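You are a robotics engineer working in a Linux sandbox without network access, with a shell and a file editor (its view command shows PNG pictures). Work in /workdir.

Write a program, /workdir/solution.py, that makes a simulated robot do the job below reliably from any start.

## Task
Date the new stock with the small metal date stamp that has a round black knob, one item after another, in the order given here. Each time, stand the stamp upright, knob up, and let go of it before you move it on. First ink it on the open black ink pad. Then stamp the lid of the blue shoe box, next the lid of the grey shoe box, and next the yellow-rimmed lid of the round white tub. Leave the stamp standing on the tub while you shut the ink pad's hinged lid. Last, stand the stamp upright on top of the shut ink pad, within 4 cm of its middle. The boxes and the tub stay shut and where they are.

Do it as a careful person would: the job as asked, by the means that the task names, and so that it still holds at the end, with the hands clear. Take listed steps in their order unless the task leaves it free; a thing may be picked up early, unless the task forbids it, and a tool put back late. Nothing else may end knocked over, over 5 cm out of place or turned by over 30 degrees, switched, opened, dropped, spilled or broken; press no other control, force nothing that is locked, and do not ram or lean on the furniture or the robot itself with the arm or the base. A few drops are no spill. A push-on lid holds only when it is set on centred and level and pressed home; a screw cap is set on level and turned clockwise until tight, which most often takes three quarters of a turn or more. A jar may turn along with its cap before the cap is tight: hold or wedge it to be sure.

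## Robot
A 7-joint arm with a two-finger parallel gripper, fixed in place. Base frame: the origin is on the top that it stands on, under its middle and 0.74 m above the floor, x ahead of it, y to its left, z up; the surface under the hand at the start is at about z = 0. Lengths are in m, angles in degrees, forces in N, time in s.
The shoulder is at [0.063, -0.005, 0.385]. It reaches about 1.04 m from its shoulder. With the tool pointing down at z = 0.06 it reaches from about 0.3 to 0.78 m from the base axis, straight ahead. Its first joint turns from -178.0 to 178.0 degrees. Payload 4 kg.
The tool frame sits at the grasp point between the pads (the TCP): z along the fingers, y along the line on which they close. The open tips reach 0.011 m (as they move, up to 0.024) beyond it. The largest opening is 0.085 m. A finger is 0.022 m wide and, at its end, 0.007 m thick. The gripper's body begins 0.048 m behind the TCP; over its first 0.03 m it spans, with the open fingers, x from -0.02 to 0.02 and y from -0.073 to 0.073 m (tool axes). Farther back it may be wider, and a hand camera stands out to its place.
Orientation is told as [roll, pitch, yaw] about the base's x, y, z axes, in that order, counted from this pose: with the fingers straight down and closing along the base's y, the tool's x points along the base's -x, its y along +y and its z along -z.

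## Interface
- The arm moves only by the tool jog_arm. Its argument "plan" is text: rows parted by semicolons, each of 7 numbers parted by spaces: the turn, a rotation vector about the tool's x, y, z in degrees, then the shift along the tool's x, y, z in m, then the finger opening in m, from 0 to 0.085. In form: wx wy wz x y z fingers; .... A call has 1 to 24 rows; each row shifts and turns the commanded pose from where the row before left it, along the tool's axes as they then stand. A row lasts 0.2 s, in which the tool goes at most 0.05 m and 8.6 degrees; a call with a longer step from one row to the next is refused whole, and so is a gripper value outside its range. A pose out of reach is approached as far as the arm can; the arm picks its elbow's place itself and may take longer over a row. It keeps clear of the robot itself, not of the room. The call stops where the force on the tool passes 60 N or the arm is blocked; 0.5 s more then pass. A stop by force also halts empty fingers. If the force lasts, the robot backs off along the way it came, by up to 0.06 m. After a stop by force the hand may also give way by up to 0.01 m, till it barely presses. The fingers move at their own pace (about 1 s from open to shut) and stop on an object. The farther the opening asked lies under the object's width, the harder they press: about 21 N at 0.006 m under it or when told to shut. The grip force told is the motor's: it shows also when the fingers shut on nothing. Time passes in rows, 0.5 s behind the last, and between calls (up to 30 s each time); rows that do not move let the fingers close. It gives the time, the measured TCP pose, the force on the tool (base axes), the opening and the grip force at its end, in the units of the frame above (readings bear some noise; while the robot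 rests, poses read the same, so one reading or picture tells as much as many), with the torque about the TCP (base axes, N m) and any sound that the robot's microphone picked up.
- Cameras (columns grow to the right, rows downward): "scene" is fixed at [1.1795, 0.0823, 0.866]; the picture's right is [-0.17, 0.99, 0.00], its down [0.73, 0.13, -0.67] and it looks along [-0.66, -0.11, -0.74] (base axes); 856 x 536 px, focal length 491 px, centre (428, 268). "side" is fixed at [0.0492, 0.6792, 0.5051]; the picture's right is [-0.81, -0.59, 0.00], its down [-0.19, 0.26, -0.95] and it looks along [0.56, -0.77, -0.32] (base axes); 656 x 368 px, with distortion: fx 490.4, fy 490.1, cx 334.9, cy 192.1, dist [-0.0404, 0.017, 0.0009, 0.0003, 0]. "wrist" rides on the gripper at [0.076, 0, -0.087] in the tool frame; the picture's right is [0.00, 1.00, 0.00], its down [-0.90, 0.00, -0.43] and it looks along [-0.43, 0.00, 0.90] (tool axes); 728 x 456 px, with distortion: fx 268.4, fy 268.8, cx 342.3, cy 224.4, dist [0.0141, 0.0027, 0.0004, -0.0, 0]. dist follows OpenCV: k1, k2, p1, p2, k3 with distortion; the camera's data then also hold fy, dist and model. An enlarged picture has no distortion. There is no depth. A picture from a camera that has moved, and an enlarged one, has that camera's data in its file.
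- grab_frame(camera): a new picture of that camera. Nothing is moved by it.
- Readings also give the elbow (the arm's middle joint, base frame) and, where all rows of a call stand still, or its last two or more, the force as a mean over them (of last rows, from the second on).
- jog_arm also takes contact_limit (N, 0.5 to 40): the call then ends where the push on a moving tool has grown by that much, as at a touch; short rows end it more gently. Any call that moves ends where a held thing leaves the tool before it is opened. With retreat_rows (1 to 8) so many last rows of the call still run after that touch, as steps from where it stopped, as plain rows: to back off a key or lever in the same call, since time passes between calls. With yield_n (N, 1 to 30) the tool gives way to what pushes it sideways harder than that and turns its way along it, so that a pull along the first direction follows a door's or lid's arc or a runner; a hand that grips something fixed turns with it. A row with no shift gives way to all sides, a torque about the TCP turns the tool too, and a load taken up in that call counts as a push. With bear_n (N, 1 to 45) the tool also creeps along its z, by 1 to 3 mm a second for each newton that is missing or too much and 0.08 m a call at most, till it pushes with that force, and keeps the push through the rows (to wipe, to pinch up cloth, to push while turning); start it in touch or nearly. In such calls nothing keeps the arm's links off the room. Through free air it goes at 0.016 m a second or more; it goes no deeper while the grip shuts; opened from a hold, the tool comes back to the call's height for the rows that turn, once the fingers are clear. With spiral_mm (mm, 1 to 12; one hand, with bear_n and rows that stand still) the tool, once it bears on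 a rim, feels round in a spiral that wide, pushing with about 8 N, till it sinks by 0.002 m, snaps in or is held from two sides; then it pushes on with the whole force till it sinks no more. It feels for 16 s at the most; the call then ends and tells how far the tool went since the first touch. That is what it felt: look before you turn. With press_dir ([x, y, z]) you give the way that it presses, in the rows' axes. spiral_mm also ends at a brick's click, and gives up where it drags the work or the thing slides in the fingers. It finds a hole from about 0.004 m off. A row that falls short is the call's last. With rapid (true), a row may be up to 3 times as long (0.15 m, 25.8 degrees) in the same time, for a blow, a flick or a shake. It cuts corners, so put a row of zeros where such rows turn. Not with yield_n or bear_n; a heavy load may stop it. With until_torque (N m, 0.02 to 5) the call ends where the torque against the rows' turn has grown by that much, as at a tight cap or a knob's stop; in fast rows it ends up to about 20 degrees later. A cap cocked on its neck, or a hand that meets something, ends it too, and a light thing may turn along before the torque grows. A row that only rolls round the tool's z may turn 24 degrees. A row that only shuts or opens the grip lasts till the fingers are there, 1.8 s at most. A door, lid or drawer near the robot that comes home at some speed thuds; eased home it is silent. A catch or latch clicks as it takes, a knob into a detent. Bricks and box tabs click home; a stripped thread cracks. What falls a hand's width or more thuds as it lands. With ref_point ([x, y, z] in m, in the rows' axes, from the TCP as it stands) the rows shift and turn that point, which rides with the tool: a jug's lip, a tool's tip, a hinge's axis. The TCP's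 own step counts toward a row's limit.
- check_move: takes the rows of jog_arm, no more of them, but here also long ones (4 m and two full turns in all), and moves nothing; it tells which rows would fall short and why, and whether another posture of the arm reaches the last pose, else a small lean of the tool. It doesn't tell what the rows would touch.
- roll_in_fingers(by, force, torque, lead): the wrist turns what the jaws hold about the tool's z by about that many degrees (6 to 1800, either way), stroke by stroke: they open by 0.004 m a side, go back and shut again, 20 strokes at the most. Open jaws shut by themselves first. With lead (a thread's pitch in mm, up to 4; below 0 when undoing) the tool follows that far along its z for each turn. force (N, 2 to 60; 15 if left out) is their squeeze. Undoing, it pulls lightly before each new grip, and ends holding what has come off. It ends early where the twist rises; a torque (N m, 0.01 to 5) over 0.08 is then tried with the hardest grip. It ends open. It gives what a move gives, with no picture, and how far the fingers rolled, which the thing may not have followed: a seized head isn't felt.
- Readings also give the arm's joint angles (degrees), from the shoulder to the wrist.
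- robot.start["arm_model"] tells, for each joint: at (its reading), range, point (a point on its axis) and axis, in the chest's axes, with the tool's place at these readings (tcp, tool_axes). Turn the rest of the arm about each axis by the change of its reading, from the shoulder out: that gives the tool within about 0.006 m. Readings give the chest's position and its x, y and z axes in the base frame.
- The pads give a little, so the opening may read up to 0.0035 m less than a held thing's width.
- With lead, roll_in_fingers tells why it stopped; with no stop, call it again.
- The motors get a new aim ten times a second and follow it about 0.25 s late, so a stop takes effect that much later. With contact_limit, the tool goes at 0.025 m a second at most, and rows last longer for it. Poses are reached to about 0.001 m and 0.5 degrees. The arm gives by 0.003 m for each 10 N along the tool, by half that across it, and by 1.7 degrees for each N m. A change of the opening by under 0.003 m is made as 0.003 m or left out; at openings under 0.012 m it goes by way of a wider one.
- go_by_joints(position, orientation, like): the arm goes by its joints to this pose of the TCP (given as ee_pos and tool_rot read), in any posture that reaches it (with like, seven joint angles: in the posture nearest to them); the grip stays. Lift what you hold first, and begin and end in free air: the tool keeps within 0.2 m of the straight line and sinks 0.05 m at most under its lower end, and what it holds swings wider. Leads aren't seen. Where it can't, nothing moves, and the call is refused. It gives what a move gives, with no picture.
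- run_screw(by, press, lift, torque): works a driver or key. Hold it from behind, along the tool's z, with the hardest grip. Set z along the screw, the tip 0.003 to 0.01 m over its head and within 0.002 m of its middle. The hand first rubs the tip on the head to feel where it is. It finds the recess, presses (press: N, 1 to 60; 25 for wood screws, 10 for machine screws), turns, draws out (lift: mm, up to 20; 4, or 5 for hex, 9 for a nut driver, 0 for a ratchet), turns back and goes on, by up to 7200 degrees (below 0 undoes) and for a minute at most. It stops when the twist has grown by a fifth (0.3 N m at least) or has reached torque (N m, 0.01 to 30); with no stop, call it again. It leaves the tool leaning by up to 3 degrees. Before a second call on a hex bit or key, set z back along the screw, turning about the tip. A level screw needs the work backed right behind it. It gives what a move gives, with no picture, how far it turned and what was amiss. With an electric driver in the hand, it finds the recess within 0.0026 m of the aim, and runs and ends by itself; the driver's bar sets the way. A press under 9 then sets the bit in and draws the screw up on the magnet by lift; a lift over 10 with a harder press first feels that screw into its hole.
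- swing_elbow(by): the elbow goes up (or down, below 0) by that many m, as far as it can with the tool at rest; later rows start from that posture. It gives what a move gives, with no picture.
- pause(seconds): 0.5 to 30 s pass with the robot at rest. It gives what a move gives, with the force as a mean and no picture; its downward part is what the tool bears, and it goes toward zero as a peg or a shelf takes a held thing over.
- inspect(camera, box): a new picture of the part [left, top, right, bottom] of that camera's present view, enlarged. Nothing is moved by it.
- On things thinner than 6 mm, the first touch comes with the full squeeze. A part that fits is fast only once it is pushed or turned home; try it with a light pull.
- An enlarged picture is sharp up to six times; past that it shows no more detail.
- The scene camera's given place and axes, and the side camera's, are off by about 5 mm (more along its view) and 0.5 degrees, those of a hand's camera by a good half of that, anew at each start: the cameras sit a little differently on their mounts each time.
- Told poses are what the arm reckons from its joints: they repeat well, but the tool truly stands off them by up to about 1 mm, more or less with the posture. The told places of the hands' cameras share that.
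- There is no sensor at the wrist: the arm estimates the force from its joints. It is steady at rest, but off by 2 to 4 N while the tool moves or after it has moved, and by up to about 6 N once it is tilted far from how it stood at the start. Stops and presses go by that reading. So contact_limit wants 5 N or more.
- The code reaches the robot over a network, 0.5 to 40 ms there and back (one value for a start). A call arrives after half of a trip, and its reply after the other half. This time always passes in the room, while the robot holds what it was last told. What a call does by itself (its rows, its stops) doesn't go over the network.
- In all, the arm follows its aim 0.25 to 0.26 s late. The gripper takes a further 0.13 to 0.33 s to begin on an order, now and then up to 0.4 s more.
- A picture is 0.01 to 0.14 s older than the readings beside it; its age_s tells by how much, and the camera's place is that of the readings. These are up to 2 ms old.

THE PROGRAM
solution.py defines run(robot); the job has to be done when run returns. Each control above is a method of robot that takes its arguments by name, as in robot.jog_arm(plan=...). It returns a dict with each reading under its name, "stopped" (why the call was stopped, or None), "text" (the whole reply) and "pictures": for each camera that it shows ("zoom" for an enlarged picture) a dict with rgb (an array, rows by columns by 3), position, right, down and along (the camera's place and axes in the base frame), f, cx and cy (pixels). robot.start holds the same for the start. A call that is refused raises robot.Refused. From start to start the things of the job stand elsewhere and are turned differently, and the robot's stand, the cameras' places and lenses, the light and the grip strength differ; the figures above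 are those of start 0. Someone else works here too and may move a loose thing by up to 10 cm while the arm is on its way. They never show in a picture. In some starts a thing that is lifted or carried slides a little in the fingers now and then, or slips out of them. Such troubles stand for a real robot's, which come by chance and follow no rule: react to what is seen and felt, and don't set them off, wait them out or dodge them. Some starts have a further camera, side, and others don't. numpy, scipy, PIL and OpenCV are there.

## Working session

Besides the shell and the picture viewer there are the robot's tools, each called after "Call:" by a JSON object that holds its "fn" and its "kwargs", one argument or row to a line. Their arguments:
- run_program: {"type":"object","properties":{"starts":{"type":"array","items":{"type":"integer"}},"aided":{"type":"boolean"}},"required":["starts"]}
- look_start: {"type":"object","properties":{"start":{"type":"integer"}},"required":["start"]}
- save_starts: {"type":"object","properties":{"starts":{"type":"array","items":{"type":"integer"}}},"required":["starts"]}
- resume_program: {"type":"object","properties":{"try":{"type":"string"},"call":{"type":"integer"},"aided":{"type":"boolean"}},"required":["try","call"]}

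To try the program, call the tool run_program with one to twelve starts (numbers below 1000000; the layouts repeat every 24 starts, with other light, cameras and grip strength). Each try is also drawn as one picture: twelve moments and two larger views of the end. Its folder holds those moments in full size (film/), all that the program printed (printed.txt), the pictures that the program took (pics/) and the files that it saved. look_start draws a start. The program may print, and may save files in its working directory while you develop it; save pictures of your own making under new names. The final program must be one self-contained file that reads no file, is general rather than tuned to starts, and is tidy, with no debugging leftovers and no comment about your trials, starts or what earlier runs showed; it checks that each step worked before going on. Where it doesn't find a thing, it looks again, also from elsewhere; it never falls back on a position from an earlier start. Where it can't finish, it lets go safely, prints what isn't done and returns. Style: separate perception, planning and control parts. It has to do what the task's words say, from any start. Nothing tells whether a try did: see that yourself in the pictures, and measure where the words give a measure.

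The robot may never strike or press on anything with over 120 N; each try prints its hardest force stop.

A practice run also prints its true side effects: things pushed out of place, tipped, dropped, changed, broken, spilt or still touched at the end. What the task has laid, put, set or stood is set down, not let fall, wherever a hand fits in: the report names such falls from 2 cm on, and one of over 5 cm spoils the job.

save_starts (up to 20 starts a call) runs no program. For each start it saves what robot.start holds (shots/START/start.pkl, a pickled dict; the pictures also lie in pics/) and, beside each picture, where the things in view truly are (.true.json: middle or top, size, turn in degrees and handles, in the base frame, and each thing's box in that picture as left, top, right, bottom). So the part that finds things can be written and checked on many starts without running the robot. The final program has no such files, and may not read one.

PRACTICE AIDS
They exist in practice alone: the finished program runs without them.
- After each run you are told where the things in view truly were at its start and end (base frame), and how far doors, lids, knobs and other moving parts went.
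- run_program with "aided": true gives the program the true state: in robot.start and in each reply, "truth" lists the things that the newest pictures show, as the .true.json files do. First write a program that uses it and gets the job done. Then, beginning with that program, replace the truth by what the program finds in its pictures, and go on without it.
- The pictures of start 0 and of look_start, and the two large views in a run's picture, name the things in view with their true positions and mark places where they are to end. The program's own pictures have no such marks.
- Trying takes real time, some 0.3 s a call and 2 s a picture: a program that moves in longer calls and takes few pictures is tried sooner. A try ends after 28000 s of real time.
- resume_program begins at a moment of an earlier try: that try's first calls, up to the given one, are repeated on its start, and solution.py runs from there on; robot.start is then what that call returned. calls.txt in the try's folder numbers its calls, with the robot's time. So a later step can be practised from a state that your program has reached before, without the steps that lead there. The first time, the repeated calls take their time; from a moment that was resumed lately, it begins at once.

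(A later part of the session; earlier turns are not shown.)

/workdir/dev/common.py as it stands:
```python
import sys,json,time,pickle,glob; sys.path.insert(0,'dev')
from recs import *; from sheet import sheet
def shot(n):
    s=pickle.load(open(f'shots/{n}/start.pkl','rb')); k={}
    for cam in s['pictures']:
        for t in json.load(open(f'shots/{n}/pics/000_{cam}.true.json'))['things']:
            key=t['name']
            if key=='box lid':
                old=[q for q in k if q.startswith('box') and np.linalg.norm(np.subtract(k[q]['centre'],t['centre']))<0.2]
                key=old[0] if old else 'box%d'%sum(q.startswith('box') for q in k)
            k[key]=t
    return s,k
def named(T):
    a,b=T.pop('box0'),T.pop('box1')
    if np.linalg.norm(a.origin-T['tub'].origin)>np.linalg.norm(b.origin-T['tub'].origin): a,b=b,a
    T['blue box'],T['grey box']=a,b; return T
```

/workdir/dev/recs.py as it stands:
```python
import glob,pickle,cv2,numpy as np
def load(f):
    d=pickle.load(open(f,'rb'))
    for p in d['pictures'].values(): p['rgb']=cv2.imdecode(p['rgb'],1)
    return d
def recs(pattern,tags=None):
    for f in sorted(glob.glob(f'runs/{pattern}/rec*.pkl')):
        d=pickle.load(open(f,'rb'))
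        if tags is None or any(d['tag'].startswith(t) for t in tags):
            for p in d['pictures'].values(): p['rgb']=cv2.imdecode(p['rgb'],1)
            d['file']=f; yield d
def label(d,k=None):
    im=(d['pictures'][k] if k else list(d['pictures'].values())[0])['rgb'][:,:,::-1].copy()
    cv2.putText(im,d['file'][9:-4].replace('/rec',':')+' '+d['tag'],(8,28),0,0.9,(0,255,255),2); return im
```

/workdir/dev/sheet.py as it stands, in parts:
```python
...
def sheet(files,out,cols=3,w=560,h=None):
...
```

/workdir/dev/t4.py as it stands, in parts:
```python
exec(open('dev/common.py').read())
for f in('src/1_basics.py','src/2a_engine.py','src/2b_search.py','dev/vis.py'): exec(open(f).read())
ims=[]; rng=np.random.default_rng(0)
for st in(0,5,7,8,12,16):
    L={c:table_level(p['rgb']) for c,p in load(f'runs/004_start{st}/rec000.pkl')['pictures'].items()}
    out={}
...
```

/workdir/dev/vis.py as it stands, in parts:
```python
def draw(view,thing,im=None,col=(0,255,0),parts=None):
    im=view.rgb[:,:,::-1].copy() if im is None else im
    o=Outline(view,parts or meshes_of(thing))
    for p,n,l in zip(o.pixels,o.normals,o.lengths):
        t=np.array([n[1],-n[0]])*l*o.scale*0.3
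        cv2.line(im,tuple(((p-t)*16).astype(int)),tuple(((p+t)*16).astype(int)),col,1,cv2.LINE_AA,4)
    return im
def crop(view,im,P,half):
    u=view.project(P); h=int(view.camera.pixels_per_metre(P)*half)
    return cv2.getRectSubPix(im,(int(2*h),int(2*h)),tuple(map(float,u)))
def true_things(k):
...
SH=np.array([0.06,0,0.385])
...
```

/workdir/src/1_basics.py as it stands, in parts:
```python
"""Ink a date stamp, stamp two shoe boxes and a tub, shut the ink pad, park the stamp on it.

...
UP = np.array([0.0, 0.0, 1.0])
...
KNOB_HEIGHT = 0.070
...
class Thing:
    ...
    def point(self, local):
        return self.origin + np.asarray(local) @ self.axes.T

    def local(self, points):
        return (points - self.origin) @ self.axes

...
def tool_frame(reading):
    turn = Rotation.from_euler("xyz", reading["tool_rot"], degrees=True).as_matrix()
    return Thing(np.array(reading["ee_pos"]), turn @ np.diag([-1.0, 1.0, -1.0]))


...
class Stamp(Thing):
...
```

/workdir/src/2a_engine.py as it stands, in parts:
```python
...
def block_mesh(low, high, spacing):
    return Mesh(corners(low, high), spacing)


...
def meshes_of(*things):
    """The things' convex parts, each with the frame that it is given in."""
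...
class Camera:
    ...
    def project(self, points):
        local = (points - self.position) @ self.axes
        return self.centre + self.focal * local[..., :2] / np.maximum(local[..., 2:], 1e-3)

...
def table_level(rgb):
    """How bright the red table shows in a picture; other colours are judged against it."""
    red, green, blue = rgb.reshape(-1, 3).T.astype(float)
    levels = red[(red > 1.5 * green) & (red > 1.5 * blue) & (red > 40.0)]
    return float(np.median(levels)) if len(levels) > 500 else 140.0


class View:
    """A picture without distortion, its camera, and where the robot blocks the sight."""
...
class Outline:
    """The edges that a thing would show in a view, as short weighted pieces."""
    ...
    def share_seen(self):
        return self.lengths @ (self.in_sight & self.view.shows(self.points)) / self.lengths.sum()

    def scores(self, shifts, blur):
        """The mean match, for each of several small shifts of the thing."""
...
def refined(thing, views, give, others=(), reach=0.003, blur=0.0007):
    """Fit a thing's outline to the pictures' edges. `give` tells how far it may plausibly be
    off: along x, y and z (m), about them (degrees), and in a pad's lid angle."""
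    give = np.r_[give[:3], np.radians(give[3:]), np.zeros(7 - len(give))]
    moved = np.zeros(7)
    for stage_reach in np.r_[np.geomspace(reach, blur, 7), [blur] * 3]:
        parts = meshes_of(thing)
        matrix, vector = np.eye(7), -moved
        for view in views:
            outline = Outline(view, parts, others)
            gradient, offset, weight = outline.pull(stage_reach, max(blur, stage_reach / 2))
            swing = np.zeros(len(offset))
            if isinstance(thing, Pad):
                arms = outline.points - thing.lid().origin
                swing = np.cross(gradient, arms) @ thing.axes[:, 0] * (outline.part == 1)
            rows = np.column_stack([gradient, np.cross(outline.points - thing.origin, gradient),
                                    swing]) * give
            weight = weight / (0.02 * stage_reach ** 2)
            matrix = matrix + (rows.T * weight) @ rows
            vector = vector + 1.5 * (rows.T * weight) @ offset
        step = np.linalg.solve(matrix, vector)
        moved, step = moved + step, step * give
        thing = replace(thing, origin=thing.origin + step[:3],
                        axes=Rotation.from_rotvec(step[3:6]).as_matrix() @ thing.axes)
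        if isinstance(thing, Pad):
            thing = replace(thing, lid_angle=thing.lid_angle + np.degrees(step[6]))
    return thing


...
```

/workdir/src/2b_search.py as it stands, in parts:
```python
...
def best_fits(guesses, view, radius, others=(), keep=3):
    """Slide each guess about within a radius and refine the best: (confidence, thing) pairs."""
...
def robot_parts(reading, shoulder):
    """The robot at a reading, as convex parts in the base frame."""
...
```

View /workdir/dev/s.png

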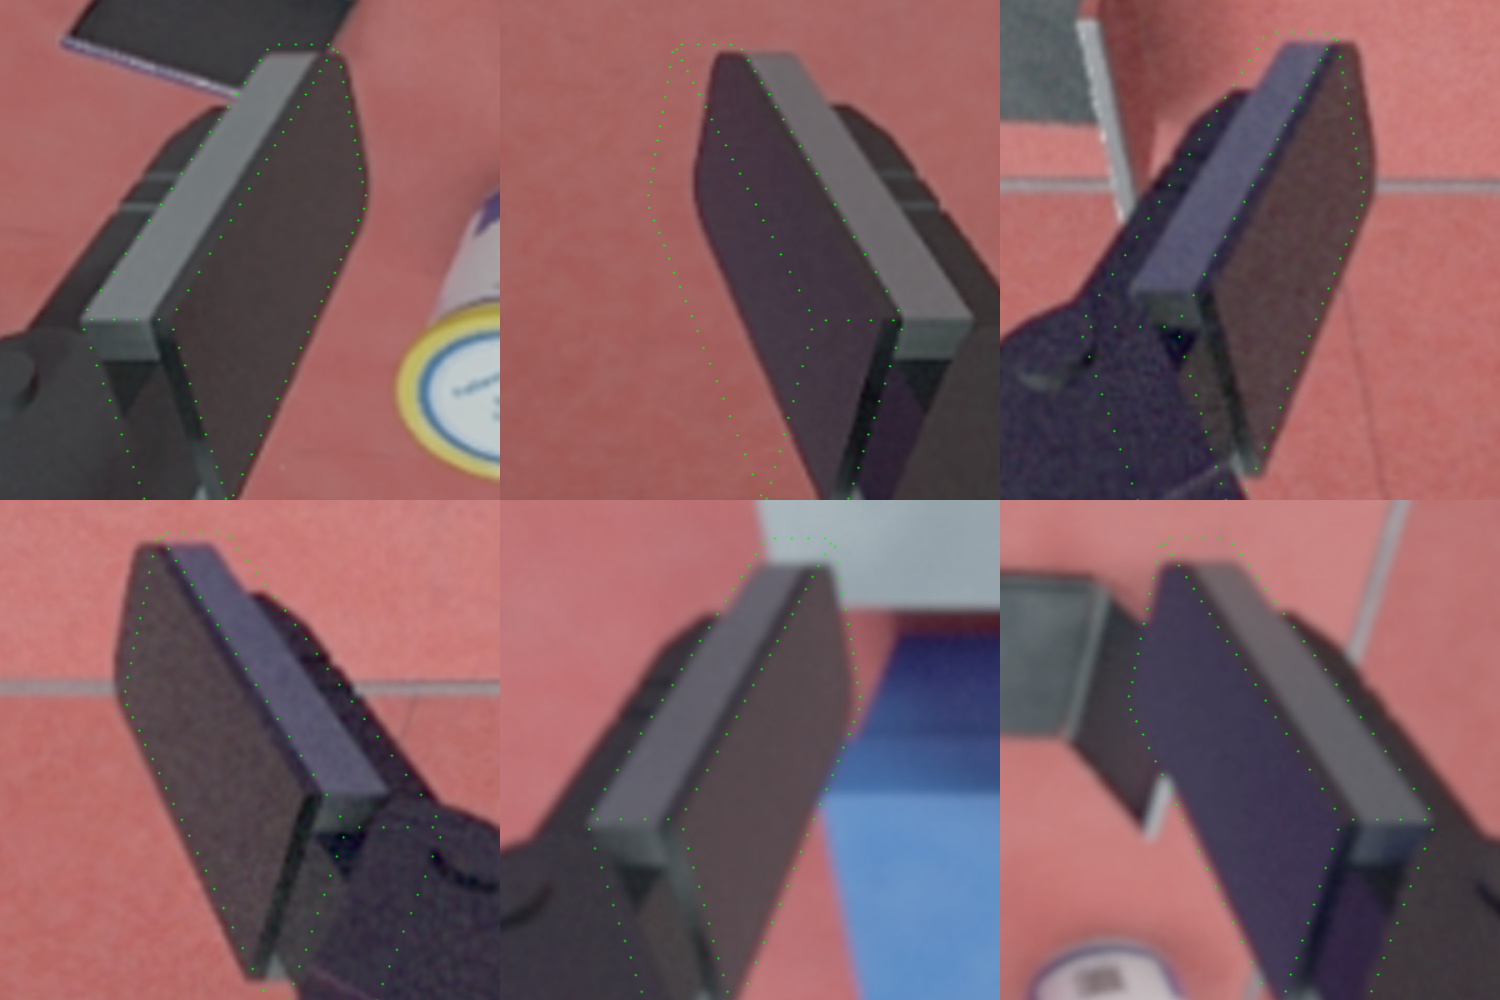

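```bash
cd /workdir; cat > dev/t5.py <<'E'
exec(open('dev/common.py').read())
for f in('src/1_basics.py','src/2a_engine.py','src/2b_search.py','dev/vis.py'): exec(open(f).read())
from scipy.optimize import minimize
V=[]
for n in range(20):
    s,k=shot(n); V.append((View(s['pictures']['wrist'],[],140),tool_frame(s)))
sh=np.array(list(itertools.product(np.arange(-6,7,1.5),repeat=3)))*1e-3
def pads(p):
    x,g,th,z0,z1=np.array(p)*1e-3
    return [block_mesh((-x,g,z0),(x,g+th,z1),0.002),block_mesh((-x,-g-th,z0),(x,-g,z1),0.002)]
def fit(p,idx):
    global meshes_of
    P=pads(p); meshes_of=lambda t:[(m,t) for m in P]; R=[];S=[];T=[]
    for i in idx:
        v,tf=V[i]; sc=[Outline(v,meshes_of(tf)).scores(sh,0.001)][0]
        t=replace(tf,origin=tf.origin+sh[sc.argmax()]); t=refined(t,[v],(.004,.004,.004,0,0,0),(),0.0015,0.0004)
        R.append(tf.local(t.origin)*1000); S.append(Outline(v,meshes_of(t)).scores(np.zeros((1,3)),0.0004)[0]); T.append(t)
    return np.array(R),np.array(S),T
for g in(42.5,44,45,46,47):
  for z0,z1 in((-26.5,11),(-24,10),(-26,9)):
    R,S,T=fit((11,g,6.5,z0,z1),range(0,20,2)); print(g,z0,z1,R.mean(0).round(1),R.std(0).round(1),S.mean().round(3),S.min().round(2))
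E
python dev/t5.py; python - <<'E'
import pickle
for n in (0,7,16,8):
    s=pickle.load(open(f'/workdir/shots/{n}/start.pkl','rb')); p=s['pictures']['wrist']; print({k:v for k,v in p.items() if k!='rgb'},s['opening'],s['ee_pos'])
E
```

```text
42.5 -26.5 11 [ 1.1 -0.7 -0.2] [1.4 1.7 3.1] 0.501 0.33
42.5 -24 10 [-0.8 -0.1  0.6] [2.5 1.8 2. ] 0.482 0.22
42.5 -26 9 [ 0.7 -0.9  0.6] [1.3 1.8 2.8] 0.483 0.28
44 -26.5 11 [-1.1 -0.5  1.5] [1.8 1.8 4. ] 0.505 0.28
44 -24 10 [-1.1 -0.7  0.5] [1.3 1.8 3.4] 0.488 0.22
44 -26 9 [-1.4 -0.7  2.6] [1.8 1.8 2.7] 0.569 0.5
45 -26.5 11 [-2.4 -1.   3.1] [1.7 2.  2.8] 0.528 0.33
45 -24 10 [-2.  -1.   1.8] [3.  2.4 2.5] 0.471 0.31
45 -26 9 [-1.7 -0.1  2.5] [2.2 2.  4.5] 0.49 0.23
46 -26.5 11 [-2.1 -0.5  1.9] [3.4 2.4 4.3] 0.404 0.24
46 -24 10 [-2.9 -1.5  1.5] [2.6 2.5 3.6] 0.447 0.26
46 -26 9 [-2.7 -1.1  3.2] [2.9 2.6 2.5] 0.427 0.22
47 -26.5 11 [-2.3  0.4  0.6] [3.5 3.  3.1] 0.327 0.22
47 -24 10 [-2.4 -2.3  0.1] [2.5 3.2 1.8] 0.351 0.18
47 -26 9 [-3.2 -0.1  2.1] [3.  3.1 2.2] 0.352 0.25
{'position': array([0.3188, 0.2905, 0.4967]), 'right': array([-5.e-04,  1.e+00, -6.e-04]), 'down': array([9.026e-01, 8.000e-04, 4.306e-01]), 'along': array([ 4.306e-01, -3.000e-04, -9.026e-01]), 'f': 268.4, 'cx': 342.3, 'cy': 224.4, 'fy': 268.8, 'dist': array([ 0.0141,  0.0027,  0.0004, -0.    ,  0.    ]), 'model': 'radial', 'age_s': 0.019} 0.0851 [0.395, 0.291, 0.4101]
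{'position': array([0.2566, 0.3926, 0.4445]), 'right': array([ 4.e-04,  1.e+00, -9.e-04]), 'down': array([ 0.9024, -0.    ,  0.4308]), 'along': array([ 0.4308, -0.001 , -0.9024]), 'f': 268.4, 'cx': 342.3, 'cy': 224.4, 'fy': 268.8, 'dist': array([ 0.0141,  0.0027,  0.0004, -0.    ,  0.    ]), 'model': 'radial', 'age_s': 0.133} 0.0853 [0.3335, 0.3924, 0.3581]
{'position': array([ 0.3513, -0.1417,  0.4878]), 'right': array([-1.e-03,  1.e+00,  3.e-04]), 'down': array([9.025e-01, 7.000e-04, 4.306e-01]), 'along': array([ 4.307e-01,  8.000e-04, -9.025e-01]), 'f': 268.4, 'cx': 342.3, 'cy': 224.4, 'fy': 268.8, 'dist': array([ 0.0141,  0.0027,  0.0004, -0.    ,  0.    ]), 'model': 'radial', 'age_s': 0.134} 0.0851 [0.4273, -0.1414, 0.4016]
{'position': array([ 0.3806, -0.2936,  0.4503]), 'right': array([ 0.0026,  1.    , -0.0013]), 'down': array([ 0.9019, -0.0017,  0.4321]), 'along': array([ 0.4321, -0.0023, -0.9019]), 'f': 268.4, 'cx': 342.3, 'cy': 224.4, 'fy': 268.8, 'dist': array([ 0.0141,  0.0027,  0.0004, -0.    ,  0.    ]), 'model': 'radial', 'age_s': 0.037} 0.0852 [0.4574, -0.2934, 0.3636]
```

```bash
cd /workdir; cat >> src/2b_search.py <<'E'
def camera_offset(view, hand, opening):
    """How far the hand's camera sits along the tool's y from its told place. With the right
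    offset, the two finger pads show as mirror images of each other."""
    offsets = np.linspace(-0.009, 0.009, 73)
    x, z = np.meshgrid(np.linspace(-0.020, 0.012, 65), np.linspace(-0.018, 0.018, 73))
    brightness = np.log(cv2.GaussianBlur(view.rgb.sum(axis=2, dtype=np.float32), (0, 0), 0.8) + 60)
    slopes = []
    for side in (-1.0, 1.0):
        y = (side * opening / 2 - offsets)[:, None, None]
        face = hand.point(np.stack(np.broadcast_arrays(x, y, z), axis=-1))
        shown = ndimage.map_coordinates(brightness, view.project(face).T[::-1], order=1).T
        slopes.append(np.tanh(10.0 * np.array(np.gradient(shown, axis=(1, 2)))))
    return float(offsets[(slopes[0] * slopes[1]).sum(axis=(0, 2, 3)).argmax()])


E
cat > dev/t5.py <<'E'
exec(open('dev/common.py').read())
for f in('src/1_basics.py','src/2a_engine.py','src/2b_search.py','dev/vis.py'): exec(open(f).read())
o=[]
for n in range(20):
    s,k=shot(n); o.append((n,round(1000*camera_offset(View(s['pictures']['wrist'],[],140),tool_frame(s),s['opening']),2)))
print(o)
for st in(0,5,7,8,12,16):
    print(st,[round(1000*camera_offset(View(d['pictures']['wrist'],[],140),tool_frame(d['reading']),d['reading']['opening']),2) for d in recs(f'004_start{st}',['overview','lid before','lid after']) if 'wrist' in d['pictures']])
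E
python dev/t5.py
```

```text
[(0, 1.0), (1, 4.0), (2, 1.25), (3, -1.5), (4, 0.75), (5, 0.0), (6, -0.5), (7, -3.75), (8, 3.75), (9, -1.0), (10, 1.5), (11, -0.25), (12, 0.25), (13, -0.75), (14, 1.25), (15, 0.0), (16, -3.25), (17, 0.25), (18, -0.25), (19, 1.25)]
0 [0.25]
5 [0.75]
7 [-3.75, -4.25, -4.0]
8 [3.25, 3.0, 3.0]
12 [1.0, 1.0, 0.75]
16 [-4.0]
```

```bash
cd /workdir; cat > dev/t6.py <<'E'
exec(open('dev/common.py').read())
for f in('src/1_basics.py','src/2a_engine.py','src/2b_search.py','dev/vis.py'): exec(open(f).read())
ims=[]; rng=np.random.default_rng(0)
for st in(0,5,7,8,12,16):
    L={c:table_level(p['rgb']) for c,p in load(f'runs/004_start{st}/rec000.pkl')['pictures'].items()}; out=[]
    for d in recs(f'004_start{st}',['low','lid','overview','hover']):
        T=true_things(d['known']); cam,p=list(d['pictures'].items())[0]; v=View(p,robot_parts(d['reading'],SH),L.get(cam,L['wrist'])); tf=tool_frame(d['reading']); tag=d['tag']
        if tag.startswith('low'):
            if d['reading']['opening']<.02 or Stamp not in T: continue
            s0=T[Stamp]; G=[]
            for a in range(-20,21,5):
                ax=Rotation.from_rotvec(a*tf.axes[:,1],degrees=True).as_matrix()@s0.axes; G.append(Stamp(s0.knob-KNOB_HEIGHT*ax[:,2],ax))
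            F=best_fits(G,v,.008,keep=9); s,t=F[0]
            pitch=lambda t:np.degrees(np.arcsin(t.axes[:,2]@np.cross(tf.axes[:,1],UP)))
            out.append('L%d %02d:%d/%02d:%d(t%d)'%(d['reading']['tool_rot'][1],100*s,round(pitch(t)),100*F[1][0],round(pitch(F[1][1])),d['known']['date stamp']['tilt']))
            if st in(7,12): ims.append(crop(v,draw(v,t),t.point([0,0,.045]),.035))
        elif tag.startswith('lid') or tag.startswith('overview') or tag=='hover pad':
            oth=meshes_of(*[t for k,t in T.items() if k is not Pad]); P=T[Pad]
            F=best_fits([replace(P,lid_angle=a) for a in(0,15,30,50,70,90,110,130)],v,.02,oth,keep=8)
            print(st,tag,round(Outline(v,meshes_of(P),oth).share_seen(),2),'true',P.lid_angle,[(round(s,2),round(t.lid_angle),round(1000*np.linalg.norm(t.origin-P.origin))) for s,t in F[:4]])
    print(st,*out)
sheet(ims,'dev/s.png',5,360,360)
E
python dev/t6.py
```

```text
0 overview 1.0 true 110.1 [(0.75, 104, 5), (0.74, 104, 6), (0.7, -6, 5), (0.67, 0, 5)]
0 overview scene 1.0 true 110.1 [(0.57, -10, 9), (0.55, 5, 9), (0.51, 30, 10), (0.48, 109, 2)]
0 hover pad 0.94 true 110.1 [(0.81, 110, 1), (0.71, -2, 16), (0.66, -2, 6), (0.56, 91, 17)]
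0 L-4 61:0/56:-5(t0) L25 51:-5/46:-10(t4)
5 overview 0.48 true 110.1 [(0.61, -7, 5), (0.56, 110, 4), (0.56, 10, 8), (0.55, 4, 8)]
5 overview scene 1.0 true 110.1 [(0.69, 110, 5), (0.69, -13, 7), (0.69, -9, 7), (0.59, 23, 6)]
5 hover pad 0.6 true 110.1 [(0.53, -7, 7), (0.51, 111, 5), (0.5, 11, 8), (0.47, 127, 7)]
5
7 overview 1.0 true 110.1 [(0.7, 104, 0), (0.66, 2, 0), (0.65, 5, 0), (0.59, 89, 19)]
7 overview scene 1.0 true 110.1 [(0.79, -8, 15), (0.76, -2, 15), (0.76, 104, 19), (0.76, 104, 19)]
7 hover pad 0.94 true 110.1 [(0.75, -6, 17), (0.74, -3, 17), (0.72, 110, 5), (0.59, 94, 16)]
7 lid before 1.0 true 110.1 [(0.66, 110, 4), (0.6, 87, 27), (0.54, 115, 4), (0.5, -18, 5)]
7 lid after 0.97 true -0.0 [(0.62, -15, 4), (0.6, -6, 3), (0.5, 70, 5), (0.5, 127, 6)]
7 lid after scene 1.0 true -0.0 [(0.78, -5, 14), (0.76, -5, 14), (0.55, 57, 18), (0.51, 56, 15)]
7 hover pad 0.92 true -0.0 [(0.7, -2, 6), (0.7, -1, 6), (0.69, 0, 6), (0.52, 97, 7)]
7 L0 53:0/52:-5(t0) L0 57:0/54:-5(t1) L0 46:-5/41:0(t1) L0 54:-5/52:0(t0) L0 57:-5/52:0(t0)
8 overview 1.0 true 110.1 [(0.72, 104, 6), (0.72, 104, 6), (0.71, -5, 6), (0.71, -2, 6)]
8 overview scene 1.0 true 110.1 [(0.61, 109, 6), (0.58, -14, 5), (0.41, 122, 13), (0.4, 39, 5)]
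8 hover pad 0.95 true 110.1 [(0.76, 109, 3), (0.67, 94, 12), (0.66, 1, 7), (0.66, 1, 7)]
8 lid before 0.89 true 110.1 [(0.73, 110, 4), (0.7, 2, 7), (0.69, 1, 7), (0.49, 26, 16)]
8 lid after 0.87 true -0.0 [(0.45, 1, 3), (0.44, -1, 3), (0.44, 2, 3), (0.31, 130, 3)]
8 lid after scene 0.99 true -0.0 [(0.72, 3, 9), (0.72, 4, 9), (0.71, 60, 6), (0.71, 59, 6)]
8 hover pad 0.36 true -0.0 [(0.25, 81, 2), (0.24, 89, 1), (0.19, 48, 2), (0.18, 112, 1)]
8 L0 65:0/52:-5(t0) L25 55:-20/55:0(t1) L24 59:-5/57:0(t1) L45 61:15/59:20(t1) L44 63:0/56:-5(t1)
12 overview 1.0 true 110.1 [(0.74, 2, 2), (0.74, 105, 2), (0.73, 4, 2), (0.61, 13, 0)]
12 overview scene 1.0 true 110.1 [(0.73, 108, 15), (0.61, -9, 8), (0.5, 19, 9), (0.5, 5, 9)]
12 hover pad 0.93 true 110.1 [(0.82, 110, 3), (0.72, 0, 3), (0.55, -2, 14), (0.54, 21, 12)]
12 lid before 0.84 true 110.1 [(0.44, 110, 3), (0.23, 90, 6), (0.22, 5, 13), (0.22, 5, 13)]
12 lid after 1.0 true -0.0 [(0.65, 0, 3), (0.65, 0, 3), (0.65, 0, 4), (0.4, 104, 5)]
12 lid after scene 0.99 true -0.0 [(0.72, 2, 17), (0.72, 3, 17), (0.72, 3, 17), (0.65, 120, 11)]
12 hover pad 0.33 true -0.0 [(0.17, 1, 4), (0.14, 14, 6), (0.13, 22, 7), (0.12, 87, 3)]
12 L0 60:0/45:5(t0) L30 57:0/55:-5(t1) L34 57:0/57:5(t1) L34 48:0/40:-20(t0) L30 55:0/51:-5(t1)
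16 overview 0.95 true 110.1 [(0.71, 110, 4), (0.7, 110, 4), (0.67, -8, 4), (0.66, -6, 4)]
16 overview scene 1.0 true 110.1 [(0.46, 109, 11), (0.39, 23, 18), (0.39, 28, 18), (0.37, -5, 14)]
16 hover pad 0.59 true 110.1 [(0.7, -10, 3), (0.7, -7, 3), (0.54, 115, 3), (0.53, 108, 3)]
16 L-4 63:0/61:5(t0) L34 58:0/56:5(t1) L35 54:0/41:5(t0)
```

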